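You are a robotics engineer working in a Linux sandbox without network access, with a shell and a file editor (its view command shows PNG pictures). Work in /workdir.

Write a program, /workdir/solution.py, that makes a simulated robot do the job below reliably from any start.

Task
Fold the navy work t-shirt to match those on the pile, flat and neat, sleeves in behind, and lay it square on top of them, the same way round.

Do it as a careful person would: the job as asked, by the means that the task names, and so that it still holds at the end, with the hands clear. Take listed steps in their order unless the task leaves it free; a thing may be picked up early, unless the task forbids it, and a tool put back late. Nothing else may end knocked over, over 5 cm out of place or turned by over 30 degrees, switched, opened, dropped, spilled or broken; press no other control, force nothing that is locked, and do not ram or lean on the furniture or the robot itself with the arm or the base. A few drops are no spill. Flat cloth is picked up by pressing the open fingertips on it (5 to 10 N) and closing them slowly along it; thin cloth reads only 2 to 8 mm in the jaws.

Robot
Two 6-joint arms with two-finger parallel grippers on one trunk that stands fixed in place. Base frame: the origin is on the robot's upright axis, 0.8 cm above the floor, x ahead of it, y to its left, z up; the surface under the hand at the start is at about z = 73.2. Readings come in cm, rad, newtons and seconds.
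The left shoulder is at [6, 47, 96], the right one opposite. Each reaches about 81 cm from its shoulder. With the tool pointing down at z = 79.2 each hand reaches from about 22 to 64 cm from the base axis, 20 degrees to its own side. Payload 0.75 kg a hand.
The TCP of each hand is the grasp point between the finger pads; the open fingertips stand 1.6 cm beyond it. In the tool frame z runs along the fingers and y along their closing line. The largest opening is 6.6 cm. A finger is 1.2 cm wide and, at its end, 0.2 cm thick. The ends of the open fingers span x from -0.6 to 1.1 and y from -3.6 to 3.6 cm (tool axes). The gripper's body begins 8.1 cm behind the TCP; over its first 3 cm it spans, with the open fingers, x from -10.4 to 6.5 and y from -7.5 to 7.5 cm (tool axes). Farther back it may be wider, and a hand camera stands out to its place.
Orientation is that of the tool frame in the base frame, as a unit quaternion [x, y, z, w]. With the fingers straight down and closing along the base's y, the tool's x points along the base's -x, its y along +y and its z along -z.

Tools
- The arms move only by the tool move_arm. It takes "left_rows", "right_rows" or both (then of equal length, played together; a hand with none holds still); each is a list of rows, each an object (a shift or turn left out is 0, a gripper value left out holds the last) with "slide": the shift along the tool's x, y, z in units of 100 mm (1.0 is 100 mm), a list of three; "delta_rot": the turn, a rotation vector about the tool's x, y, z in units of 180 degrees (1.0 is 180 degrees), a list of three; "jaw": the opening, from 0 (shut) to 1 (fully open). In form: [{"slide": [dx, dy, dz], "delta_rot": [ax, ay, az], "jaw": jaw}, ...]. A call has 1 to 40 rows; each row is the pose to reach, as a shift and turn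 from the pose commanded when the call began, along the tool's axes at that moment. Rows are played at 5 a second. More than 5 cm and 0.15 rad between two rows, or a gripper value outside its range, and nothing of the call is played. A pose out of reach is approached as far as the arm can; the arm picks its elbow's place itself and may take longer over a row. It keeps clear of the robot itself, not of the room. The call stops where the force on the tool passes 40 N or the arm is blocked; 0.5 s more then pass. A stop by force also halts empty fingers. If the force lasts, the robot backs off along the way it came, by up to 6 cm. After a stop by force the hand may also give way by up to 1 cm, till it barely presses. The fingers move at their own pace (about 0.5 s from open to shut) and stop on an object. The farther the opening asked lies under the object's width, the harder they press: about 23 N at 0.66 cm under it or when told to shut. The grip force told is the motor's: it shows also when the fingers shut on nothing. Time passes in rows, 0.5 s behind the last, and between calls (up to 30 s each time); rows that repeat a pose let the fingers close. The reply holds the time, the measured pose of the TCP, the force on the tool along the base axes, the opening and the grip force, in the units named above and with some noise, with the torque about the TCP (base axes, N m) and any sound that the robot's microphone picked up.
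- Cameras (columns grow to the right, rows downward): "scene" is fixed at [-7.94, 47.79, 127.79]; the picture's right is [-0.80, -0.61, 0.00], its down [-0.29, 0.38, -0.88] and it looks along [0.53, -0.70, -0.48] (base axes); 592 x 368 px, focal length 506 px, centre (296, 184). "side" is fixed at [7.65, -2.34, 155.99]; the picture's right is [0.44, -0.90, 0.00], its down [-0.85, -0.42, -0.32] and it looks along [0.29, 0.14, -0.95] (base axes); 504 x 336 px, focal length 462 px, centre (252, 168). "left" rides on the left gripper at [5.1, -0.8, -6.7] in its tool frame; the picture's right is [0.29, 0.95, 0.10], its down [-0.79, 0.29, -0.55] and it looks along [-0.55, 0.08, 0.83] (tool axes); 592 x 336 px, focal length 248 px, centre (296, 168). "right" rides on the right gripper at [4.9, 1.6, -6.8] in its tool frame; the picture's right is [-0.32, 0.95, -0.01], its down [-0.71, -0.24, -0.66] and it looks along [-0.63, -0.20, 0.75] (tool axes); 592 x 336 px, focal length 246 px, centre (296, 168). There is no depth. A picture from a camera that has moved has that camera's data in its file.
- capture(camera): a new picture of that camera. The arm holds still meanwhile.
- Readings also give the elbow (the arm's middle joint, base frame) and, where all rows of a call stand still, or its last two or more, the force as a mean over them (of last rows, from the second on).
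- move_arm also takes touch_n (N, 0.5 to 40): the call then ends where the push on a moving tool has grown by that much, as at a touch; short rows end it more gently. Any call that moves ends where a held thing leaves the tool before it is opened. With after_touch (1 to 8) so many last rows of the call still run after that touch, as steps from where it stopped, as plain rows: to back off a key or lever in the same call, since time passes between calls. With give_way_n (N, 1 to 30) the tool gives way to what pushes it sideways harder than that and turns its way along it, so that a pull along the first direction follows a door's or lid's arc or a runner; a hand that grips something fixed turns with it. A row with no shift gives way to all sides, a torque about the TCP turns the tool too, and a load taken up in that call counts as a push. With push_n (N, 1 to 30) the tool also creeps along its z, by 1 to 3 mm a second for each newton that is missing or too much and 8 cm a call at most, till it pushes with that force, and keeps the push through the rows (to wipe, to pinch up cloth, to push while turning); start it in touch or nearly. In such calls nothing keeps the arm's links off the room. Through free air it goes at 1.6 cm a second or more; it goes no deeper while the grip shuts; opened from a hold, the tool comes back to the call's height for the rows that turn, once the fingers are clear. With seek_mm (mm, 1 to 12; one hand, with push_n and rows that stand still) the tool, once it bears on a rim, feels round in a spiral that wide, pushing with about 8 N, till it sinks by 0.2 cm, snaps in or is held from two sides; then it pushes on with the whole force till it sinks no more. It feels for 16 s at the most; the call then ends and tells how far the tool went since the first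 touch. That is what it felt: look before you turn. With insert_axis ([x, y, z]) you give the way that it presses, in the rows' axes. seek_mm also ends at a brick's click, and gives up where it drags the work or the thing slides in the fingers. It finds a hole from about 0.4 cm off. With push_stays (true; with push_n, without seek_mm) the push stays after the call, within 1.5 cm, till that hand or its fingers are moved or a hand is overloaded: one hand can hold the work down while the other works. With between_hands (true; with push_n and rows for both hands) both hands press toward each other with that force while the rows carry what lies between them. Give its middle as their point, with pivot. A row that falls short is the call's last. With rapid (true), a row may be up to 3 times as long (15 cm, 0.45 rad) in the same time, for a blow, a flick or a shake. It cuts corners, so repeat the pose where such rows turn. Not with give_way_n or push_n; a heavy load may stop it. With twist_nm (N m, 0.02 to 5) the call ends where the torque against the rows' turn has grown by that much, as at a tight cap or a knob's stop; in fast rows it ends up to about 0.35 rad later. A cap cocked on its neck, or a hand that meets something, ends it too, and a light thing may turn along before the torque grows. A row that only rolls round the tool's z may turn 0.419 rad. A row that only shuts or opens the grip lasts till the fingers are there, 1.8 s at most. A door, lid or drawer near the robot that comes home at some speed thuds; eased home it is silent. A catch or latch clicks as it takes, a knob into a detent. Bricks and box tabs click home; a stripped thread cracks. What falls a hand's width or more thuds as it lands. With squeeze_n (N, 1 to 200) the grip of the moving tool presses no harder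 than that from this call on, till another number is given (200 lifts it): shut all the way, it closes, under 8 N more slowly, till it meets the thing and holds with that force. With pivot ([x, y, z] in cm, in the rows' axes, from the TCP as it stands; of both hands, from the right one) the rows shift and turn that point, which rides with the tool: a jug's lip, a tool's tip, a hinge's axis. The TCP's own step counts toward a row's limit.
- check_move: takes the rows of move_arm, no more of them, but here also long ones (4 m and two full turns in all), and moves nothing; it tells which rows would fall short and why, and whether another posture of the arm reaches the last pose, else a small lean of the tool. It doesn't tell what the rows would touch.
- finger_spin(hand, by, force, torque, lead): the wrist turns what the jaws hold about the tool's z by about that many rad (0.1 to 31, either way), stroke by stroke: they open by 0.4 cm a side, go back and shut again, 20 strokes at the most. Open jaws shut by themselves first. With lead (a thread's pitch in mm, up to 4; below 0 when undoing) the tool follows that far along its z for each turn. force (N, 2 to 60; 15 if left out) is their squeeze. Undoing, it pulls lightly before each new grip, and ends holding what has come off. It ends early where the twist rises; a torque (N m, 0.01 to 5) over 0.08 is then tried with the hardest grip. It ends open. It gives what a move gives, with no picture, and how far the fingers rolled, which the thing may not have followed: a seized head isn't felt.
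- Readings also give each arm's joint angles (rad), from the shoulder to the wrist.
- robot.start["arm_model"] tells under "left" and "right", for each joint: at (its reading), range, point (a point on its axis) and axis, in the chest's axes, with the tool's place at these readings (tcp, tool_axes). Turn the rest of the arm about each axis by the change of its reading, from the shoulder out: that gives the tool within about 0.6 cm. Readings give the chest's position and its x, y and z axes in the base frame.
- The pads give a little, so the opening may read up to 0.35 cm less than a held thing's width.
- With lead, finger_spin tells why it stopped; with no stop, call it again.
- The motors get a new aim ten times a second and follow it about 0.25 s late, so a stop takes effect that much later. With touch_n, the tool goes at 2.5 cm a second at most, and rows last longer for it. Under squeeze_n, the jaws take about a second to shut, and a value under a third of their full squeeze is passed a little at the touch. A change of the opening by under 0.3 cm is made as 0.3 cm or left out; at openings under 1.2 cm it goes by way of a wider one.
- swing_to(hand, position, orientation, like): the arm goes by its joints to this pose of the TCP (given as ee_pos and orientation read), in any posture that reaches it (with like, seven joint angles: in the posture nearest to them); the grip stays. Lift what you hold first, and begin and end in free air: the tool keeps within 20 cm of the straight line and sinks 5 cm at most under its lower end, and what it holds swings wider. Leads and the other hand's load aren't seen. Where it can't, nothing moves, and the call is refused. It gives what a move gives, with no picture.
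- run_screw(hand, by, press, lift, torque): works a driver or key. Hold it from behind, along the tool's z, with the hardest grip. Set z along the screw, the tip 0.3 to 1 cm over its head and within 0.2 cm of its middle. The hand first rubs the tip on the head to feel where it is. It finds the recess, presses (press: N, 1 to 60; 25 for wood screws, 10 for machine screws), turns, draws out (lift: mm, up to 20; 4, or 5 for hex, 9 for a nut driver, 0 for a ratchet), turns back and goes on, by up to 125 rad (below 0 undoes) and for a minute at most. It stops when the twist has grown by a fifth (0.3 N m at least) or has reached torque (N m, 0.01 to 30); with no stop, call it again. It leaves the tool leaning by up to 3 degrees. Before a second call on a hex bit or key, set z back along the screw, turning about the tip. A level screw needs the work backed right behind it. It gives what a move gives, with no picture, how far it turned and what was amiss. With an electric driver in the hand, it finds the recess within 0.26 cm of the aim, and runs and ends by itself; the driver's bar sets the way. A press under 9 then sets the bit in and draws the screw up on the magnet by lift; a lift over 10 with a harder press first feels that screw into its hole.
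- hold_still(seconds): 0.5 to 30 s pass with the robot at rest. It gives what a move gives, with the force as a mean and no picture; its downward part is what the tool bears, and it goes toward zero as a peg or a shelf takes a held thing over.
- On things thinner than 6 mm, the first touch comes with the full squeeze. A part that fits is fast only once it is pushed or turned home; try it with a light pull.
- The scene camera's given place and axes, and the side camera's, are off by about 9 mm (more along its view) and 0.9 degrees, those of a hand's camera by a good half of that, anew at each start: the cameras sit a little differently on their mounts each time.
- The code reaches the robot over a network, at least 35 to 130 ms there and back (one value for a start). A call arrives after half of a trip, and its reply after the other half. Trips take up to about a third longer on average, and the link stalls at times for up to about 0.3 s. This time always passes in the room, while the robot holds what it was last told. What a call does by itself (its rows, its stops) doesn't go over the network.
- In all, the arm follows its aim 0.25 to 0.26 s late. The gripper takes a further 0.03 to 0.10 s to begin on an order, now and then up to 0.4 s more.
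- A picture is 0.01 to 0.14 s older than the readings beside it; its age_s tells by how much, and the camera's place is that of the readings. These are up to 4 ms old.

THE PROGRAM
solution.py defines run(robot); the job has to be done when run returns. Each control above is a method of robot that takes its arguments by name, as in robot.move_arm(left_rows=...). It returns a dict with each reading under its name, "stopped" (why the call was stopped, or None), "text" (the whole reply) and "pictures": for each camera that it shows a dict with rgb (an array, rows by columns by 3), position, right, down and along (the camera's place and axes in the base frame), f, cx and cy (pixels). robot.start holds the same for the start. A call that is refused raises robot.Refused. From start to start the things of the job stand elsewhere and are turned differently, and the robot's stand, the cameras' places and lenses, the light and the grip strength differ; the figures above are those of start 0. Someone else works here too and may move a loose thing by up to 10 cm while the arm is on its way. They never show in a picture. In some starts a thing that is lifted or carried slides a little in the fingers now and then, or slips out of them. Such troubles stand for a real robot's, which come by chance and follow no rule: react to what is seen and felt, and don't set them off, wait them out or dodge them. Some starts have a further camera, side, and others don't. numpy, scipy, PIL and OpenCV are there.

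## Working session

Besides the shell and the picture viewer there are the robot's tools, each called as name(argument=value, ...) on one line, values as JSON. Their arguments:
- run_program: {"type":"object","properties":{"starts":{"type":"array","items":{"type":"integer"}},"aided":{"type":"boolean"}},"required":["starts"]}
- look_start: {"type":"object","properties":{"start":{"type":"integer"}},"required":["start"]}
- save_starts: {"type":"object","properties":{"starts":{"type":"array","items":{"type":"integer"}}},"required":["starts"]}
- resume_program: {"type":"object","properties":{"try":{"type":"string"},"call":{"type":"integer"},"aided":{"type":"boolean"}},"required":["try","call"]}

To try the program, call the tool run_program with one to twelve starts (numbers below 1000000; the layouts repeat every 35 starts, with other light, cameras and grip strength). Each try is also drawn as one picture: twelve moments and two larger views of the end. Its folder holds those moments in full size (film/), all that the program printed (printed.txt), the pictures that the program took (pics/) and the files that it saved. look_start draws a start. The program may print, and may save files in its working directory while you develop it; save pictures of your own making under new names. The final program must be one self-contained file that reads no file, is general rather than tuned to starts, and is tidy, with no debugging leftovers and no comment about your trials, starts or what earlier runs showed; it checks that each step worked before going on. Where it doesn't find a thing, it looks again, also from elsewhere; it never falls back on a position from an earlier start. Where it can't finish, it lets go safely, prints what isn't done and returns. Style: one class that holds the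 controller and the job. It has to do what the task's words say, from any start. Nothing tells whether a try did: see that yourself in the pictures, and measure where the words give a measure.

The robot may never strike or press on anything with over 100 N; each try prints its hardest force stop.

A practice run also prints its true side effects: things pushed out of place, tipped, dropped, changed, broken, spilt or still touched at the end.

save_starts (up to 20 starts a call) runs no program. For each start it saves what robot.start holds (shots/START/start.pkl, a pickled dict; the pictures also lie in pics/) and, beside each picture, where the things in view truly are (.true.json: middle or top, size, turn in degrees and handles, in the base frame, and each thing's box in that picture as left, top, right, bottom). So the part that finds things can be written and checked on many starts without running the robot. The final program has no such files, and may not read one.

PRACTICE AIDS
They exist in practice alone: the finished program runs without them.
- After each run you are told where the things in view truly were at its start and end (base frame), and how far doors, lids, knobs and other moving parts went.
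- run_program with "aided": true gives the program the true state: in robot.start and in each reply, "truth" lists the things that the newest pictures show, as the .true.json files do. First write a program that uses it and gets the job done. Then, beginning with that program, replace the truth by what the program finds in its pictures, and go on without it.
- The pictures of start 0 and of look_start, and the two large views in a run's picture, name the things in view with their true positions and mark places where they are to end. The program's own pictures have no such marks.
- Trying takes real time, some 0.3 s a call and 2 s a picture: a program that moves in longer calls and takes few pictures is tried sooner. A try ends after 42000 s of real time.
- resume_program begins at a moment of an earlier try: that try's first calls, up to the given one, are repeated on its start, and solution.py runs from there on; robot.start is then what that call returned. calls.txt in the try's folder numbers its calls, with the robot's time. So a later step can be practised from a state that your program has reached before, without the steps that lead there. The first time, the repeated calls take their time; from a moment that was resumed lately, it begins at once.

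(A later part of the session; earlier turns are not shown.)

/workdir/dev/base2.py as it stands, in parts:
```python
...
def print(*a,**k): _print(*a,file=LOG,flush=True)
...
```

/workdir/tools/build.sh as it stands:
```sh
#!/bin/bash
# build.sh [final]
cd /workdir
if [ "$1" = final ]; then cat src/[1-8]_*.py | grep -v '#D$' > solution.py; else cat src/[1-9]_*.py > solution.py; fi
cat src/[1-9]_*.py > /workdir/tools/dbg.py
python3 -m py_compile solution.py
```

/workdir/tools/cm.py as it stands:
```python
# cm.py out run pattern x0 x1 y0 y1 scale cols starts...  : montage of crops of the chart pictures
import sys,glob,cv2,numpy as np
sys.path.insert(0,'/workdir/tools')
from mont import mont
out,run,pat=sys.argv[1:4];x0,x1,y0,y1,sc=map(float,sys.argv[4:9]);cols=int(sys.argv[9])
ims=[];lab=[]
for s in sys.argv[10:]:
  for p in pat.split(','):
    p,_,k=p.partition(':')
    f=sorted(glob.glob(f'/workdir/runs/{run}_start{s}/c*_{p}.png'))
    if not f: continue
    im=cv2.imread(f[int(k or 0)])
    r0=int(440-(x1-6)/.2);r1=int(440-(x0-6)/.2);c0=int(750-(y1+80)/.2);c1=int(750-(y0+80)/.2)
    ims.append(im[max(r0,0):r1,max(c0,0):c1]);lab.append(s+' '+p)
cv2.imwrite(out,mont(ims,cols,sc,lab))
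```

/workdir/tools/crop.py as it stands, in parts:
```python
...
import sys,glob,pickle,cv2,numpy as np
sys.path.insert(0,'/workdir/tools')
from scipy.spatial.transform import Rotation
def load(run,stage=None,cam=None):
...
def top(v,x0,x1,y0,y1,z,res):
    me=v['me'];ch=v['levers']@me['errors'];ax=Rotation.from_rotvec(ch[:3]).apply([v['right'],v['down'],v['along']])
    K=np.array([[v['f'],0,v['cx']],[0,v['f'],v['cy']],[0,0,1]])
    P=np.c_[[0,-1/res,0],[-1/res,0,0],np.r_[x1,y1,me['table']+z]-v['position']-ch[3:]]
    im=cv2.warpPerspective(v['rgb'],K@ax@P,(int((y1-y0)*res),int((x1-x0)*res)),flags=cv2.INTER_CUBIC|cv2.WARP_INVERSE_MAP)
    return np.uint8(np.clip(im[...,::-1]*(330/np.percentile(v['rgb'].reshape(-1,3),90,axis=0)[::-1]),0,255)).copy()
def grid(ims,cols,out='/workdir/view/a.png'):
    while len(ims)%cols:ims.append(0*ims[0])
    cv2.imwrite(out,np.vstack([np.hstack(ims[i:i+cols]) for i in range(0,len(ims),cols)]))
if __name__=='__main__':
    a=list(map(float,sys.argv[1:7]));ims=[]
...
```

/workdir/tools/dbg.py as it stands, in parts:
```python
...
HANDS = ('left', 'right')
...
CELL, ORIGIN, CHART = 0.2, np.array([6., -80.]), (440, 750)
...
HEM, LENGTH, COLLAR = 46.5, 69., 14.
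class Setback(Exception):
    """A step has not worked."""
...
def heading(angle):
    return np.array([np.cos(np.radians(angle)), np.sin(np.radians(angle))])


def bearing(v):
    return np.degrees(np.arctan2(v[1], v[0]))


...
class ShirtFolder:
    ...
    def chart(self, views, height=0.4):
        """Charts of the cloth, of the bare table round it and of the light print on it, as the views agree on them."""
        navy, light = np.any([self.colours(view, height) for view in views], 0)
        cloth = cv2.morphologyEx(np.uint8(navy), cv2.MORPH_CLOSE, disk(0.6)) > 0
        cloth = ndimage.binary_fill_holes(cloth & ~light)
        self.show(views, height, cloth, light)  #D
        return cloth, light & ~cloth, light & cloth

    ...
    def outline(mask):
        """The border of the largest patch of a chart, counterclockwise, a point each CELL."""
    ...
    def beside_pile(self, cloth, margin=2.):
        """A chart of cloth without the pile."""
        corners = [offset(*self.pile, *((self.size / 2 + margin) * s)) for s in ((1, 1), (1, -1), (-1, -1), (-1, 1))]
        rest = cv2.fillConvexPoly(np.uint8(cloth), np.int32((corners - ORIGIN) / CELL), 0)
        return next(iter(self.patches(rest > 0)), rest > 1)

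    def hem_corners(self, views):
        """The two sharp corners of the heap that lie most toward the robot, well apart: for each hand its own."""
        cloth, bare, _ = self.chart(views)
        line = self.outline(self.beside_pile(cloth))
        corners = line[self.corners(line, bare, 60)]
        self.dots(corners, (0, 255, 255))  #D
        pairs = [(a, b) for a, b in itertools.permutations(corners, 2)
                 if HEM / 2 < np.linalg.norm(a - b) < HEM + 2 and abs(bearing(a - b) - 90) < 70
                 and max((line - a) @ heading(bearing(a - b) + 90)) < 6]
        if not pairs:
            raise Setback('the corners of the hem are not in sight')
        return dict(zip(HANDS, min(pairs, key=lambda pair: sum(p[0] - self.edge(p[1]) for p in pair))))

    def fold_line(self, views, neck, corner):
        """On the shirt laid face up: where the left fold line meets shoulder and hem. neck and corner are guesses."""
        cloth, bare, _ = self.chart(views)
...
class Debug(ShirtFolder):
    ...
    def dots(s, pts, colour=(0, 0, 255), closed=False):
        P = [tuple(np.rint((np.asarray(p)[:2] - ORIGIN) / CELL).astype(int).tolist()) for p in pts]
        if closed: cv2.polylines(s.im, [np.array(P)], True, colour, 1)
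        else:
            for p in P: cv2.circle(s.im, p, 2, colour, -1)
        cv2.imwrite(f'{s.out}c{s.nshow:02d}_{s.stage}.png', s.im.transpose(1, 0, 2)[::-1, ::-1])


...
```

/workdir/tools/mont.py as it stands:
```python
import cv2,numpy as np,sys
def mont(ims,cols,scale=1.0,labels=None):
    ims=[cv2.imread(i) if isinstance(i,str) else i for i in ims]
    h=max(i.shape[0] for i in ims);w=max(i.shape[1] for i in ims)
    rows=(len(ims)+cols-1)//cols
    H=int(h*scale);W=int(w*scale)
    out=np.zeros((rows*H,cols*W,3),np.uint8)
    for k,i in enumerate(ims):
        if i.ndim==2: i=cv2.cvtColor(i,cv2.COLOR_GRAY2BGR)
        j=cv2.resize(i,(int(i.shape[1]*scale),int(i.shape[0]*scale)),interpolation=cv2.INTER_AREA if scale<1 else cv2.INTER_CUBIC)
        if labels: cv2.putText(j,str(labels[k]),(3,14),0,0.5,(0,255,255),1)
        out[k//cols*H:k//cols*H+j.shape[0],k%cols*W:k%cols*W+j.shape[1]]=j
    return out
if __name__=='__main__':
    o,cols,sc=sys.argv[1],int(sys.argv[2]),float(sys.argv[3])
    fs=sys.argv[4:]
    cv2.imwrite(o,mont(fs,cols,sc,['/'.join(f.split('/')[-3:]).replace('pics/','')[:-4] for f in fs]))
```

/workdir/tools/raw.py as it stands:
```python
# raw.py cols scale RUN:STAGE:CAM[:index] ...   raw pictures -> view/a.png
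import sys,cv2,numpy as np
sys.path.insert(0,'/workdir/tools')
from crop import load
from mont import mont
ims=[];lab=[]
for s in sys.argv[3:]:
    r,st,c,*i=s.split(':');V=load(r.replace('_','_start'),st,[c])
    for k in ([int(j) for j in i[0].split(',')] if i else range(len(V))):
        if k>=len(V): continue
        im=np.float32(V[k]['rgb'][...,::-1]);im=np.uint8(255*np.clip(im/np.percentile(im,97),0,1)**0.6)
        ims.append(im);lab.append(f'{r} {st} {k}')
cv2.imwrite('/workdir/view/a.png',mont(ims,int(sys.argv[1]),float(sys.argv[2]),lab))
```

```bash
cd /workdir && for s in 3 26 30 28 7 10; do echo "--- $s"; grep -E "^truth c|^strip|^fold line" runs/022_start$s/log.txt | tail -6 | sed 's/array//g; s/centre=\[[^]]*\]//; s/pile.*//' | cut -c1-300; done
```

```text
--- 3
truth  corners=[[63.0,27.1,74.5],[34.3,27.3,74.6],[33.2,-9.5,74.1],[64.4,-7.5,74.0]] top_z=79.3 own_corners=[[64.5,-7.2,75.2],[63.0,27.1,74.5],[39.8,27.8,73.7],[37.6,-7.5,75.6]] lies_open=0.37 neck=[28.3,5.1,75.2] 
fold line [25.64  1.96] [63.22 26.92] [28.84  9.44] [61.13 17.18]
truth  corners=[[59.6,38.8,73.9],[30.7,42.3,74.6],[31.3,-23.1,78.2],[56.2,-21.7,79.3]] top_z=81.7 own_corners=[[51.8,38.5,73.7],[37.0,41.3,73.7],[53.5,-10.3,78.6],[45.2,-12.0,77.9]] lies_open=0.52 neck=[42.1,-23.7,77.7] 
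strip [42.47 -7.19] [([31.64, 10.43]), ([58.82, 10.49])] hem 41.0 angle 0.1 width 27.2 taper 2.3 off -2.8
truth  corners=[[77.1,-31.2,86.1],[69.4,-0.5,87.0],[59.7,-2.6,90.3],[70.9,-31.4,86.9]] top_z=116.4 own_corners=[[63.2,-6.0,90.0],[71.4,-25.6,85.0],[71.8,-20.4,85.7],[64.8,-6.8,87.1]] lies_open=0.1 neck=[68.2,-16.2,82.0] 
truth  corners=[[63.1,-37.7,73.7],[57.6,-1.9,79.1],[26.1,-10.8,79.5],[33.9,-37.9,78.9]] top_z=81.9 own_corners=[[48.7,-10.6,79.4],[61.7,-29.6,77.8],[61.2,-25.3,77.6],[55.7,-10.7,78.3]] lies_open=0.35 neck=[64.7,-18.0,77.7] 
--- 26
truth  corners=[[65.0,-10.4,73.9],[61.5,28.4,73.5],[32.5,28.7,74.1],[29.9,-7.2,75.9]] top_z=80.8 own_corners=[[65.5,-9.6,74.8],[60.9,28.9,74.3],[37.9,27.1,74.0],[44.8,-4.7,73.5]] lies_open=0.39 neck=[27.8,-0.2,73.5] 
fold line [25.29  6.99] [61.46 28.72] [28.48 14.59] [60.81 19.16]
truth  corners=[[56.7,-22.0,78.9],[57.3,36.6,74.1],[25.9,35.7,74.4],[32.2,-25.6,79.1]] top_z=80.2 own_corners=[[52.6,37.6,73.5],[29.8,35.1,73.5],[45.9,-11.4,77.8],[39.1,-12.8,77.3]] lies_open=0.52 neck=[42.4,-24.6,77.4] 
strip [42.94 -8.3 ] [([29.09,  5.58]), ([57.57,  8.02])] hem 37.6 angle 4.9 width 28.6 taper 1.7 off -1.7
truth  corners=[[76.4,-28.1,86.3],[64.0,1.1,86.5],[59.7,-2.0,92.0],[64.9,-27.9,86.2]] top_z=115.5 own_corners=[[65.2,-3.2,85.6],[70.0,-23.7,83.6],[67.5,-18.0,90.5],[60.9,-7.3,88.2]] lies_open=0.08 neck=[67.5,-14.7,82.6] 
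truth  corners=[[63.5,-31.9,77.4],[54.5,-0.6,79.0],[25.2,-10.1,78.7],[34.3,-39.2,77.9]] top_z=80.9 own_corners=[[53.3,-5.2,77.7],[61.5,-28.8,78.5],[54.7,-23.3,77.8],[51.5,-11.3,77.8]] lies_open=0.33 neck=[62.1,-17.0,77.4] 
--- 30
truth  corners=[[63.4,-6.9,74.7],[63.1,26.6,74.5],[36.1,26.9,75.3],[26.5,-2.7,74.8]] top_z=79.4 own_corners=[[63.5,-6.6,76.0],[63.1,26.6,74.5],[36.1,26.9,75.3],[35.6,-5.9,76.0]] lies_open=0.33 neck=[29.3,1.9,73.8] 
fold line [26.29  5.66] [62.78 26.19] [30.86 12.43] [59.91 16.38]
truth  corners=[[57.0,-23.3,77.8],[58.6,39.8,75.0],[29.6,40.2,75.1],[31.6,-24.2,79.3]] top_z=80.5 own_corners=[[51.4,40.0,73.8],[36.8,38.5,73.9],[47.7,-12.3,78.1],[36.7,-11.7,77.7]] lies_open=0.53 neck=[42.6,-24.3,77.8] 
strip [44.38 -6.66] [([29.45,  9.63]), ([56.81,  8.84])] hem 40.0 angle -1.7 width 27.4 taper 3.7 off 1.7
truth  corners=[[78.3,-28.7,87.2],[68.4,-1.0,97.7],[58.3,-3.9,87.3],[71.0,-29.3,83.9]] top_z=116.9 own_corners=[[61.0,-5.9,86.7],[73.2,-28.5,83.5],[70.3,-19.0,87.5],[63.3,-8.7,89.6]] lies_open=0.09 neck=[66.6,-13.5,83.0] 
truth  corners=[[65.1,-35.0,75.1],[57.8,-2.1,77.0],[27.0,-12.0,79.8],[35.9,-39.4,78.4]] top_z=81.4 own_corners=[[53.2,-9.2,78.0],[61.1,-34.3,73.8],[59.6,-24.3,77.9],[54.8,-13.4,78.0]] lies_open=0.34 neck=[63.8,-15.6,77.8] 
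--- 28
truth  corners=[[66.7,27.0,74.2],[35.6,23.1,74.7],[30.8,-2.9,74.2],[66.9,-9.6,74.4]] top_z=80.4 own_corners=[[67.1,-9.1,75.6],[65.8,27.2,75.1],[44.5,28.2,75.0],[45.1,-5.4,74.1]] lies_open=0.35 neck=[32.5,-1.9,74.2] 
fold line [28.75  4.68] [65.45 27.22] [32.48 12.07] [63.13 17.54]
truth  corners=[[58.4,-22.8,78.8],[60.1,39.1,75.4],[30.2,41.7,75.8],[31.3,-23.2,79.9]] top_z=80.3 own_corners=[[54.6,40.1,74.2],[36.6,41.7,74.2],[50.5,-11.2,78.7],[38.5,-11.9,78.2]] lies_open=0.53 neck=[44.0,-24.3,78.1] 
strip [45.2  -6.52] [([30.89,  8.84]), ([58.41, 10.15])] hem 40.6 angle 2.7 width 27.6 taper -0.1 off -0.2
truth  corners=[[77.5,-29.9,86.7],[65.9,-1.0,86.7],[60.5,-3.9,87.0],[73.8,-32.6,89.0]] top_z=116.4 own_corners=[[62.6,-5.6,85.7],[70.9,-28.1,82.3],[69.5,-18.5,89.5],[63.1,-10.9,88.0]] lies_open=0.08 neck=[69.0,-18.0,82.6] 
truth  corners=[[61.9,-39.8,75.0],[58.5,-3.8,79.4],[26.9,-11.3,80.2],[34.2,-39.6,79.8]] top_z=81.8 own_corners=[[54.4,-7.5,78.6],[63.3,-34.5,74.2],[57.1,-25.6,79.1],[57.2,-14.1,80.2]] lies_open=0.34 neck=[64.0,-21.5,78.1] 
--- 7
truth  corners=[[65.3,-9.6,74.9],[65.6,24.9,74.6],[39.5,27.3,74.2],[31.2,-6.3,75.3]] top_z=80.5 own_corners=[[65.3,-9.3,76.1],[62.7,25.8,75.7],[39.5,27.3,74.2],[48.4,-1.5,75.1]] lies_open=0.33 neck=[31.5,-1.2,74.2] 
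fold line [29.29  5.45] [63.08 27.36] [33.52 12.41] [62.92 18.14]
truth  corners=[[55.6,-24.7,79.4],[60.6,35.7,75.6],[31.3,41.1,75.3],[30.3,-22.4,79.1]] top_z=80.5 own_corners=[[56.0,38.0,74.2],[34.8,40.1,74.3],[49.9,-12.4,79.2],[36.2,-12.9,78.1]] lies_open=0.5 neck=[43.7,-24.9,78.2] 
strip [46.14 -7.14] [([31.32,  8.71]), ([57.04,  8.87])] hem 40.2 angle 0.4 width 25.7 taper 1.2 off 1.9
truth  corners=[[75.8,-28.3,86.4],[70.1,-0.4,86.8],[61.6,1.0,87.6],[67.9,-28.3,83.4]] top_z=116.4 own_corners=[[62.8,-5.5,86.1],[70.6,-27.6,83.1],[69.6,-16.8,87.9],[64.6,-10.2,88.2]] lies_open=0.09 neck=[67.5,-11.4,82.7] 
truth  corners=[[62.5,-36.1,74.8],[55.2,-0.5,76.7],[26.3,-12.1,79.9],[34.0,-37.5,78.5]] top_z=81.7 own_corners=[[55.6,-10.8,78.9],[62.4,-33.2,74.2],[58.1,-23.8,78.9],[56.3,-14.0,79.1]] lies_open=0.33 neck=[62.9,-16.4,78.2] 
--- 10
truth  corners=[[62.9,-7.7,73.7],[62.9,27.4,74.3],[31.4,20.3,74.3],[30.7,-6.3,74.7]] top_z=79.9 own_corners=[[62.8,-7.4,75.0],[62.9,27.4,74.3],[44.4,27.9,73.2],[38.8,-7.5,73.3]] lies_open=0.35 neck=[28.5,2.4,73.3] 
fold line [25.61  5.9 ] [63.   27.44] [29.94 12.88] [62.54 17.72]
truth  corners=[[54.4,-23.6,78.0],[60.1,38.8,73.4],[28.7,40.2,73.5],[30.3,-23.4,78.0]] top_z=80.8 own_corners=[[55.1,39.7,73.3],[34.2,39.7,73.6],[46.9,-12.3,78.0],[38.6,-10.1,77.1]] lies_open=0.53 neck=[43.5,-23.6,77.2] 
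strip [43.64 -7.11] [([29.48, 10.68]), ([58.37, 10.12])] hem 41.2 angle -1.1 width 28.9 taper 4.1 off 0.1
truth  corners=[[75.9,-32.4,87.7],[70.9,2.0,88.3],[61.8,2.0,88.7],[67.5,-30.4,87.1]] top_z=116.2 own_corners=[[66.6,0.7,87.7],[71.9,-29.3,85.5],[70.3,-21.7,86.8],[63.8,-6.5,87.5]] lies_open=0.09 neck=[66.3,-14.6,82.7] 
truth  corners=[[62.0,-39.4,74.1],[53.6,0.1,76.7],[25.3,-11.2,78.0],[33.4,-40.2,79.8]] top_z=81.3 own_corners=[[48.9,-0.4,74.1],[60.4,-34.5,74.3],[59.0,-27.5,77.5],[53.4,-10.5,77.4]] lies_open=0.36 neck=[62.9,-18.5,77.2] 
```

```bash
cd /workdir && cat > tools/pk.py <<'E'
# pk.py cols RUN:STAGE:CAM[:index] ... : packet seen from above in the true pile's frame, with the pile's true box
import sys,cv2,numpy as np
sys.path.insert(0,'/workdir/tools')
from crop import load,grid
from scipy.spatial.transform import Rotation
def view(v,c,yaw,z,res=7,H=25):
    me=v['me'];ch=v['levers']@me['errors'];ax=Rotation.from_rotvec(ch[:3]).apply([v['right'],v['down'],v['along']])
    K=np.array([[v['f'],0,v['cx']],[0,v['f'],v['cy']],[0,0,1]]);a=np.radians(yaw)
    u=np.array([np.cos(a),np.sin(a),0]);w=np.array([-np.sin(a),np.cos(a),0])
    P=np.c_[-w/res,-u/res,np.r_[c[:2],z]+H*(u+w)-v['position']-ch[3:]]
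    im=cv2.warpPerspective(v['rgb'],K@ax@P,(2*H*res,2*H*res),flags=cv2.INTER_CUBIC|cv2.WARP_INVERSE_MAP)
    im=np.uint8(np.clip(im[...,::-1]*(330/np.percentile(v['rgb'].reshape(-1,3),90,axis=0)[::-1]),0,255)).copy()
    cv2.rectangle(im,(int((H-14.3)*res),int((H-18.6)*res)),(int((H+14.3)*res),int((H+18.6)*res)),(0,0,255),1)
    return im
if __name__=='__main__':
    ims=[]
    for s in sys.argv[2:]:
        r,st,c,*i=s.split(':');V=load(r.replace('_','_start',1),st,[c])
        if not V:continue
        v=V[int(i[0]) if i else -1];p=v['things']['fold']
        im=view(v,np.array(p['centre']),p['yaw']+90,p['centre'][2]+2.2);cv2.putText(im,r+' '+c,(2,12),0,0.45,(0,0,255),1);ims.append(im)
    grid(ims,int(sys.argv[1]))
E
python3 tools/pk.py 4 022_30:stack:side:0 022_30:check:side 022_26:check:side 022_3:check:side 022_30:check:right 022_26:check:right 022_28:check:right 022_7:check:right; python3 - <<'E'
import sys;sys.path.insert(0,'/workdir/tools')
from crop import load
v=load('022_start30','check',['side'])[0];print(v['things'])
E
```

```text
{'fold': {'name': 'folded work t-shirt', 'centre': [48.3, -20.4, 76.6], 'size': [28.6, 37.2, 2.0], 'yaw': -70.0, 'tilt': 0, 'foot_top_z': [75.6, 77.6]}, 'navy': {'name': 'navy work t-shirt', 'centre': [45.9, -21.4, 78.5], 'corners': [[65.1, -35.0, 75.1], [57.8, -2.1, 77.0], [27.0, -12.0, 79.8], [35.9, -39.4, 78.4]], 'top_z': 81.4, 'own_corners': [[53.2, -9.2, 78.0], [61.1, -34.3, 73.8], [59.6, -24.3, 77.9], [54.8, -13.4, 78.0]], 'lies_open': 0.34, 'neck': [63.8, -15.6, 77.8]}, 'punc': {'name': 'punch comb', 'centre': [62.0, 71.1, 77.3], 'size': [2.4, 1.6, 4.3], 'yaw': -94.0, 'tilt': 0, 'foot_top_z': [75.2, 79.5]}}
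```

View /workdir/view/a.png

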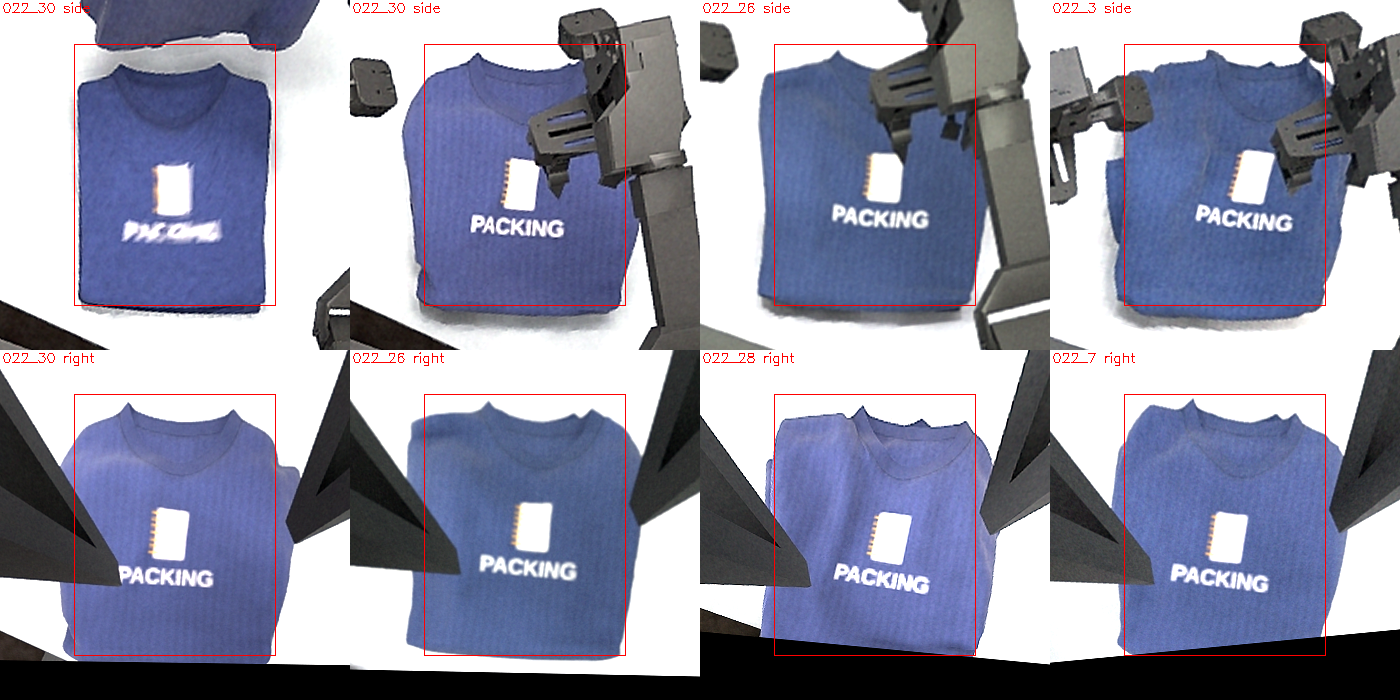

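```bash
cd /workdir
python3 tools/cm.py view/a.png 022 spread 10 75 -60 45 1.3 2 21 23 2 28; tail -8 runs/022_start2/log.txt | cut -c1-300;  grep -A4 "=== spread" runs/022_start2[13]/log.txt | cut -c1-300
```

```text
table 75.04021756825875 height 3.434587967711451 edge [-0.   18.27] heap [33.32  7.69]
truth centre=[32.5,6.1,76.3] corners=[[42.6,-7.7,75.8],[41.3,30.5,74.8],[19.6,22.9,75.0],[25.3,-14.1,75.4]] top_z=81.4 own_corners=[[17.5,-6.7,74.8],[19.6,22.9,75.0],[42.6,28.2,75.0],[32.2,-13.0,77.0]] lies_open=0.32 neck=[46.0,7.9,75.4] pile [44.6, -46.4, 77.5] 1.0
=== spread t=36.8 real=41 #40
[ 42 t=39.4 #41] | l [27.2 24.7 31.2] e=[ 0.2 -0. -0.8] ln=15 F=[ 2 -3 2] w=6.59 | r [ 26.9 -12.5 31.2] e=[-0.1 -0.2 -0.8] ln=10 F=[-2 -4 -3] w=6.59
corners {'left': array([20.49, 21.99]), 'right': array([18.66, -5.93])}
truth centre=[32.5,6.1,76.3] corners=[[42.6,-7.7,75.8],[41.3,30.5,74.8],[19.6,22.9,75.0],[25.3,-14.1,75.4]] top_z=81.4 own_corners=[[17.5,-6.7,74.8],[19.6,22.9,75.0],[42.6,28.2,75.0],[32.2,-13.0,77.0]] lies_open=0.32 neck=[46.0,7.9,75.4] pile [44.6, -46.4, 77.5] 1.0
[ 52 t=42.5 #44] | l [21.1 22.1 2.1] e=[ 0.1 0.4 -0.1] ln=23 F=[0 0 0] w=4.0 | r [19.5 -5.9 2.6] e=[ 0.3 -0.3 0.3] ln=32 F=[1 0 1] w=4.0
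TROUBLE a move ended early (right hand out of reach, approached as far as the arm can)
runs/022_start21/log.txt:=== spread t=35.1 real=39 #38
runs/022_start21/log.txt-[ 40 t=37.5 #39] | l [26.9 10.6 31.3] e=[-0.1 0.3 -0.7] ln=15 F=[-3 5 -2] w=6.6 | r [ 26.9 -24.2 30.8] e=[-0.1 -0.2 -1.2] ln=15 F=[ 0 0 -2] w=6.6
runs/022_start21/log.txt-TROUBLE the corners of the hem are not in sight
--
runs/022_start23/log.txt:=== spread t=39.1 real=40 #39
runs/022_start23/log.txt-[ 41 t=41.4 #40] | l [32.3 14. 31.6] e=[-0.2 0.2 -0.4] ln=10 F=[-2 5 -3] w=6.61 | r [ 33.8 -22.2 31.4] e=[-0. -0.3 -0.6] ln=15 F=[-4 -3 -2] w=6.54
runs/022_start23/log.txt-TROUBLE the corners of the hem are not in sight
```

View /workdir/view/a.png

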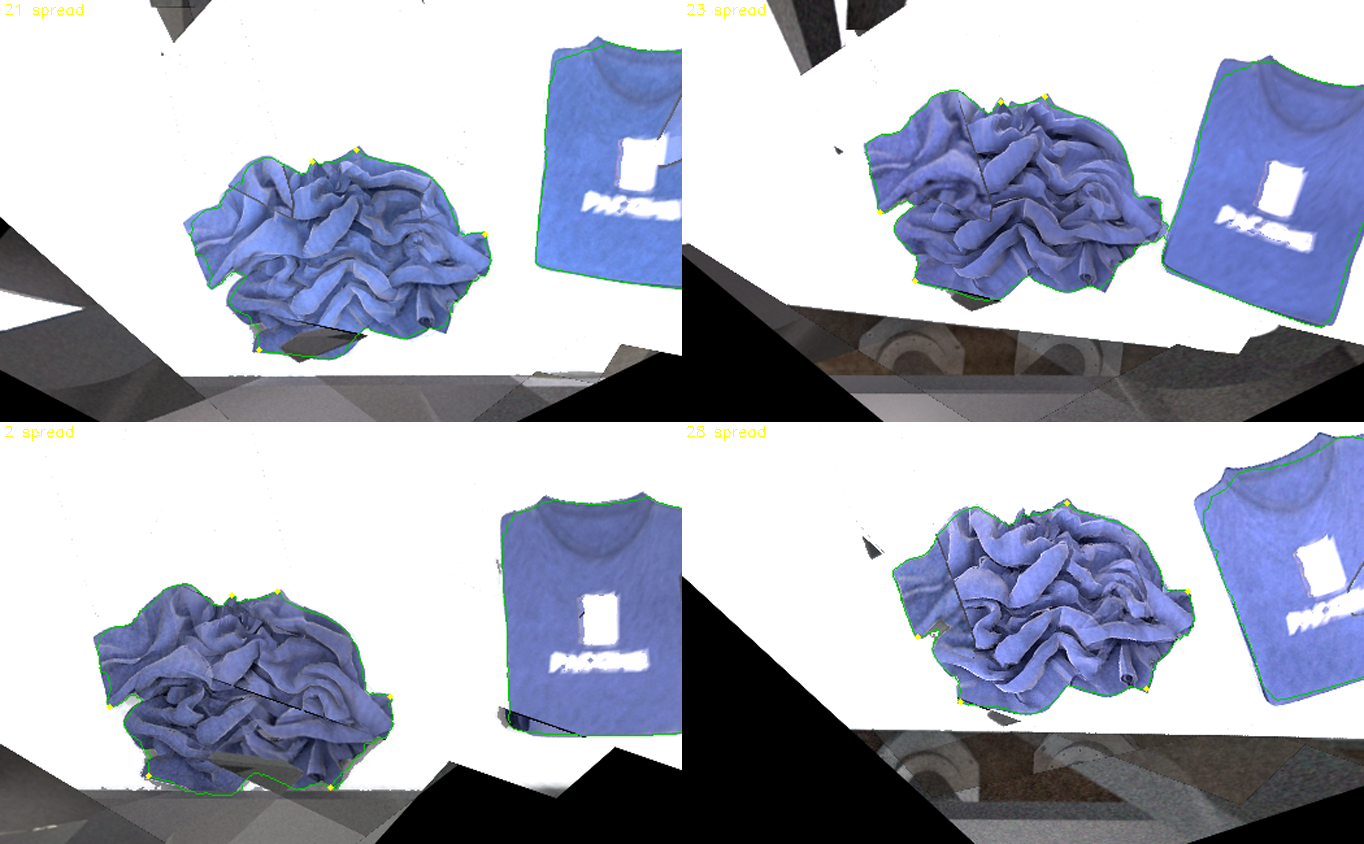

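```bash
cd /workdir && cat tools/tv.py; tail -4 runs/022_start2/calls.txt | cut -c1-400; python3 - <<'E'
import json,glob,numpy as np
for s in range(35):
    o=None
    for f in glob.glob(f'/workdir/shots/{s}/pics/*.true.json'):
        for t in json.load(open(f))['things']:
            if 'own_corners' in t: o=t['own_corners']
    print(s,None if o is None else (o[0][:2],o[1][:2]),end=' | ')
E
cat tools/mock.py | head -70
```

```text
# tv.py z x0 x1 y0 y1 res cols files...   rectified top views
import sys;sys.path.insert(0,'/workdir/tools')
from geo import *
from mont import mont
z,x0,x1,y0,y1,res,cols=map(float,sys.argv[1:8]);fs=sys.argv[8:]
ims=[]
for f in fs:
    p=load(f);im=top(p,z,(x0,x1),(y0,y1),res)
    im=(255*(im/255.)**0.7).astype(np.uint8)
    ims.append(grid(im,(x0,x1),(y0,y1),res,5)[...,::-1])
cv2.imwrite('/workdir/view/a.png',mont(ims,int(cols),1,['']*len(fs)))
44 42.5 s move_arm
45 42.6 s capture
46 42.7 s capture
47 42.8 s capture
0 ([23.5, -7.2], [22.0, 22.5]) | 1 ([31.0, -6.8], [34.7, 22.6]) | 2 ([17.5, -6.7], [19.6, 22.9]) | 3 ([22.8, -8.9], [19.6, 20.6]) | 4 ([29.6, -10.0], [36.2, 19.0]) | 5 ([32.1, 0.7], [36.1, 30.1]) | 6 ([29.5, -11.0], [32.6, 18.5]) | 7 ([19.8, -14.7], [22.4, 14.9]) | 8 ([26.3, -18.4], [31.5, 10.8]) | 9 ([34.5, -5.5], [22.4, 21.6]) | 10 ([30.6, -8.3], [39.1, 20.2]) | 11 ([24.8, -11.9], [20.9, 17.5]) | 12 ([37.0, -11.6], [28.3, 16.7]) | 13 ([35.7, -5.3], [34.6, 24.4]) | 14 ([19.4, -17.1], [46.0, -4.0]) | 15 ([30.9, -12.8], [29.1, 16.8]) | 16 ([31.0, -9.8], [24.8, 19.3]) | 17 ([34.6, 6.3], [32.1, 35.9]) | 18 ([26.6, -7.8], [26.7, 21.9]) | 19 ([35.4, -5.4], [41.1, 23.7]) | 20 ([35.4, -10.6], [32.9, 19.0]) | 21 ([23.5, -23.9], [20.9, 5.7]) | 22 ([32.9, -1.6], [23.5, 26.5]) | 23 ([29.7, -19.9], [31.4, 9.7]) | 24 ([19.7, -25.6], [45.1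, -10.4]) | 25 ([30.7, -6.5], [25.1, 22.6]) | 26 ([27.3, -13.3], [21.4, 15.8]) | 27 ([34.8, -10.5], [33.6, 19.2]) | 28 ([33.5, -26.8], [31.8, 2.8]) | 29 ([30.6, -10.1], [25.5, 19.1]) | 30 ([33.7, -12.7], [30.8, 16.9]) | 31 ([30.4, -9.2], [23.1, 19.5]) | 32 ([26.6, -19.3], [25.7, 10.3]) | 33 ([24.2, 4.7], [25.4, 34.3]) | 34 ([28.3, 7.0], [30.5, 36.6]) | # kinematic dry run with faked perception: python3 tools/mock.py START
import sys,os,pickle,numpy as np,glob,json
from scipy.spatial.transform import Rotation as Rot
S=int(sys.argv[1]);os.makedirs(f'/tmp/mock_start{S}',exist_ok=True);os.chdir(f'/tmp/mock_start{S}')
ns={};exec(open('/workdir/dev/base.py').read(),ns);sys.path.insert(0,'/workdir/tools')
import dbg;from dbg import *
D=pickle.load(open(f'/tmp/new{S}.pkl','rb'))
class Refused(Exception):pass
class Robot:
    Refused=Refused
    def __init__(s):
        s.start=D['start'];s.p={h:np.array(s.start[h+'_ee_pos']) for h in HANDS};s.R={h:Rot.from_quat(s.start[h+'_orientation']).as_matrix() for h in s.p};s.w={h:6.6 for h in s.p};s.t=0;s.floor=0;s.q={}
    def reply(s):
        r=dict(stopped=None,text='',time_s=s.t,pictures={})
        for h in s.p:
            r[h+'_ee_pos']=s.p[h].tolist();r[h+'_orientation']=Rot.from_matrix(s.R[h]).as_quat().tolist()
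            r[h+'_force']=[0,0,max(0,20*(D['zt']+s.floor+0.6-s.p[h][2]-1.6*s.R[h][2,2]))];r[h+'_gripper_width']=s.w[h];r[h+'_grip_force']=0
        return r
    def swing_to(s,hand,position,orientation,**k):
        s.p[hand]=np.array(position);s.R[hand]=Rot.from_quat(orientation).as_matrix();s.t+=1.5;s.q.pop(hand,0)
        if not ns['ok'](hand,s.p[hand],s.R[hand]):print('swing unreachable',hand,position)
        return s.reply()
    def capture(s,camera): return dict(pictures={camera:s.start['pictures'][camera]})
    def hold_still(s,seconds): s.t+=seconds;return s.reply()
    def move_arm(s,left_rows=None,right_rows=None,**k):
        assert not(left_rows and right_rows) or len(left_rows)==len(right_rows)
        B={h:(s.p[h],s.R[h]) for h in HANDS};n=len(left_rows or right_rows);assert 1<=n<=40;gap=99
        for i in range(n):
            for h,rows in(('left',left_rows),('right',right_rows)):
                if not rows:continue
                r=rows[i];p0,R0=B[h];p=p0+R0@np.array(r.get('slide',[0,0,0]))*10;R=R0@Rot.from_rotvec(np.array(r.get('delta_rot',[0,0,0]))*np.pi).as_matrix()
                m=3 if k.get('rapid') else 1
                assert np.linalg.norm(p-s.p[h])<=5*m,('step',h,p,s.p[h])
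                assert Rot.from_matrix(R@s.R[h].T).magnitude()<=0.15*m,'turn'
                q,d=ns['ik'](h,p,R)
                if q is None or abs(q).max()>3.0 or q[1]>1.21 or q[-2]>2.18:print(J.stage,'limit',h,p.round(1),q,d)
                elif h in s.q and abs(q-s.q[h]).max()>0.5:print(J.stage,'jump',h,p.round(1),s.q[h],q)
                if q is not None:s.q[h]=q
                s.p[h],s.R[h]=p,R
                if 'jaw' in r:s.w[h]=max(0.25,6.6*r['jaw'])
            a,b=[s.p[h]+(np.vstack([HULL,[[8,0,-8],[0,0,0]]])+[0,0,TIP])@s.R[h].T for h in HANDS];gap=min(gap,np.linalg.norm(a[:,None]-b,axis=2).min())
        if gap<6:print(J.stage,'hands close',round(gap,1),s.p)
        s.t+=0.5+0.2*n
        return s.reply()
R=Robot()
class Fake(Debug):
    def keep(s,*a):pass
    def show(s,*a):pass
    def dots(s,*a,**k):pass
    def calibrate(s,v):s.table=D['zt'];return True
    def V(s):
        s.errors=D['errors'];return [p for p in D['V'] if p['cam'] in HANDS]
    def chart(s,v,h=.4):
        o=Debug.chart(s,s.V(),h);s.errors=0*s.errors;return o
    def press(s,spots,height=0.,*a,**k):
        R.floor=height if height>2 else 0;return Debug.press(s,spots,height,*a,**k)
    def match_pile(s,v,m,a,h=0):return np.array(m),a,1
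    def fold_line(s,v,n,c):return offset(n,8,4,14),offset(c,8,-2,-9)
    def measure_strip(s,v,m):return m+(-14,0),m+(14,0)
exec(open('/workdir/tools/mock_extra.py').read()) if os.path.exists('/workdir/tools/mock_extra.py') else 0
J=Fake(R);J.run();print('done t=',round(R.t,1));os.system("grep -E '!!|===|TROU' log.txt | head -40")
```

```bash
cd /workdir && cat > tools/off.py <<'E'
import sys,glob,pickle,numpy as np,cv2
sys.path.insert(0,'/workdir/tools')
import dbg;from dbg import *
from crop import load
def job(view,out='/tmp/off_'):
    J=Debug.__new__(Debug);J.__dict__.update(view['me']);J.out=out;J.nshow=0;J.im=None;J.show=lambda *a:None;J.dots=lambda *a,**k:None;return J
def draw(J): del J.show,J.dots
E
python3 - <<'E'
import re
p='/workdir/src/4_find.py';s=open(p).read()
a=s.index('    def hem_corners');b=s.index('    def fold_line')
s=s[:a]+'''    def hem_corners(self, views):
        """The two corners of the heap that lie toward the robot, far apart: for each hand its own."""
        cloth, bare, _ = self.chart(views)
        line = self.outline(self.beside_pile(cloth))
        corners = line[self.corners(line, bare, 42)]
        self.dots(corners, (0, 255, 255))  #D
        pairs = [(a, b) for a, b in itertools.permutations(corners, 2)
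                 if HEM / 2 < np.linalg.norm(a - b) < HEM + 2 and abs(bearing(a - b) - 90) < 70
                 and max((line - a) @ heading(bearing(a - b) + 90)) < 6]
        if not pairs:
            raise Setback('the corners of the hem are not in sight')
        return dict(zip(HANDS, min(pairs, key=lambda pair: sum(p[0] - self.edge(p[1]) for p in pair)
                                   - 2 * np.linalg.norm(pair[0] - pair[1]))))

'''+s[b:]
open(p,'w').write(s)
E
tools/build.sh; cat > /tmp/t.py <<'E'
import sys;sys.path.insert(0,'/workdir/tools')
from off import *
dbg.log=lambda *a:None
for r in sorted(glob.glob('/workdir/runs/02[02]_start*')+glob.glob('/workdir/runs/019_start*')):
    r=r.split('/')[-1];S=load(r,'survey',HANDS);C=load(r,'spread',HANDS)[:2]
    if not C: continue
    J=job(C[-1]);T=np.array(C[-1]['things']['navy']['own_corners'])[[1,0],:2];o=r
    for V in (S+C,C,[S[i] for i in (5,6,11,12)]+C):
        try: c=J.hem_corners(V);o+='  '+str((np.array([c['left'],c['right']])-T).ravel().round(1))
        except Setback as e:o+='  fail'
    print(o)
E
python3 /tmp/t.py
```

```text
019_start0  [ 0.  -0.6  0.8  0.7]  [ 0.2 -0.4  0.4  0.1]  [ 0.  -0.5  0.4 -0.1]
019_start1  [ 0.8 -1.1  0.9 -0.1]  [ 0.9 -0.7  0.7 -0.1]  [ 0.9 -0.8  0.9 -0.2]
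019_start10  [ 0.4 -0.6  0.8  0. ]  [ 0.4 -0.4  0.4  0.2]  [ 0.3 -0.5  0.6  0.3]
019_start2  [ 0.8 -1.1  1.8 -1.1]  fail  fail
019_start26  [ 1.3 -0.6  1.5  0.4]  [ 1.2 -0.3  0.8  0.4]  [ 1.1 -0.5  1.4  0.4]
019_start28  [-0.1 -0.7  0.4  0.2]  [-0.3 -0.9 -0.1  0.2]  [-0.2 -0.5 -0.   0.1]
019_start3  [ 0.2 -0.2  0.1  0.1]  [-0.1 -0.4 -0.3  0.1]  [-0.  -0.2 -0.3  0.1]
019_start30  [-0.2 -0.5 -0.1  0.2]  fail  [-0.1 -0.4 -0.3  0.2]
019_start5  [ 0.1 -0.8  0.6  0.4]  [-0.  -0.5  0.1  0. ]  [-0.  -0.5  0.2  0.1]
019_start7  [ 0.3 -0.8  0.8 -0.2]  [ 0.5 -0.7  0.5  0.1]  [ 0.5 -0.5  0.5  0.1]
019_start8  [-0.1 -0.5  0.5  0.5]  [-0.2 -0.5  2.  -1.6]  [-0.1 -0.5  0.2  0.3]
019_start9  [ 1.2 -0.2  1.1  0.6]  [ 1.2 -0.2  0.9  0.2]  [ 1.1 -0.3  0.9  0.4]
020_start1  [ 0.8 -1.1  0.9 -0.3]  [ 0.6 -0.9  0.7 -0.1]  [ 0.9 -0.8  0.9 -0.3]
020_start10  fail  [ 0.2 -0.3  0.5  0.3]  fail
020_start2  [ 0.9 -1.   1.8 -1. ]  fail  fail
020_start21  [ 0.  -0.7  9.1 -6. ]  [ 0.1 -0.   0.   0.3]  [ 0.  -0.1  0.5  0.6]
020_start23  [ 0.2 -0.8  0.6  0.6]  [ 0.3 -0.5  0.2 -0.1]  [ 0.4 -0.5  0.4 -0. ]
020_start3  [-0.1 -0.2 -0.   0.3]  [-0.1 -0.2 -0.2  0.1]  fail
020_start30  [ 0.3 -0.6  0.2  0.2]  [-0.1 -0.4 -0.1  0.2]  [ 0.1 -0.4 -0.   0.2]
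020_start7  [ 1.6 -3.9  0.5  0.2]  [ 0.4 -0.5  0.5  0.3]  [-0.4 -3.   0.6  0.2]
020_start9  [1.1 0.  1.  0.6]  [ 0.9 -0.1  0.7  0.4]  [ 1.  -0.1  0.9  0.4]
022_start1  [ 0.8 -1.   0.9 -0.2]  [ 0.6 -0.6  0.7 -0.1]  [ 0.7 -0.8  0.9 -0.1]
022_start10  [ 0.2 -0.3  0.7  0.4]  [ 0.3 -0.1  2.1 -1.2]  [ 0.2 -0.2  0.5  0.7]
022_start2  [ 0.9 -0.9  1.2  0.8]  fail  fail
022_start21  [ 0.  -0.8  1.2  0.7]  [0.1 0.2 0.2 0.2]  [-0.1  0.1  0.4  0.7]
022_start23  [ 0.2 -0.8  0.7  0.4]  [ 0.2 -0.6  0.3 -0.4]  [ 0.3 -0.6  0.4  0. ]
022_start26  [ 1.1 -0.6  1.2  0.7]  [0.9 0.1 0.8 0.7]  [ 0.9 -0.4  1.2  0.8]
022_start28  [-0.  -0.8  0.4  0.3]  [-0.  -0.7 -0.1  0.1]  [-0.1 -0.5  0.   0. ]
022_start3  [ 0.1 -0.3  0.1  0.1]  [ 0.3 -0.2 -0.2  0.2]  [ 0.2 -0.1 -0.2  0.2]
022_start30  [-0.1 -0.6 -0.2  0.1]  [-0.2 -0.4 -0.3 -0. ]  [-0.2 -0.4 -0.3  0.3]
022_start5  [ 0.1 -0.7  0.4  0.3]  [ 0.1 -0.4 -0.2 -0. ]  [-0.1 -0.6  0.1  0. ]
022_start7  [ 0.4 -0.8  0.8 -0.1]  [ 0.4 -0.5  0.5  0.2]  [ 0.5 -0.3  0.6  0. ]
022_start9  [ 1.1 -0.1  1.1  0.7]  [ 1.2 -0.2  0.9  0.3]  [ 1.2 -0.1  0.9  0.4]
```

```bash
cd /workdir && cat > /tmp/t.py <<'E'
import sys;sys.path.insert(0,'/workdir/tools')
from off import *
from mont import mont
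dbg.log=lambda *a:None
ims=[];lab=[]
for r,m in (('020_start10',0),('020_start21',0),('020_start7',0),('019_start30',1),('019_start8',1),('022_start10',1),('020_start3',2),('020_start2',0),('020_start2',1)):
    S=load(r,'survey',HANDS);C=load(r,'spread',HANDS)[:2]
    J=job(C[-1]);draw(J);T=np.array(C[-1]['things']['navy']['own_corners'])[[1,0],:2]
    try: c=J.hem_corners((S+C,C,[S[i] for i in (5,6,11,12)]+C)[m])
    except Setback as e:pass
    J.dots(T,(0,0,255));c=((T.mean(0)-ORIGIN)/CELL).astype(int)
    ims.append(J.im[c[1]-115:c[1]+115,max(0,c[0]-50):c[0]+80].transpose(1,0,2)[::-1,::-1].copy());lab.append(r+str(m))
cv2.imwrite('/workdir/view/a.png',mont(ims,3,2,lab))
E
python3 /tmp/t.py
```

```text
(no output)
```

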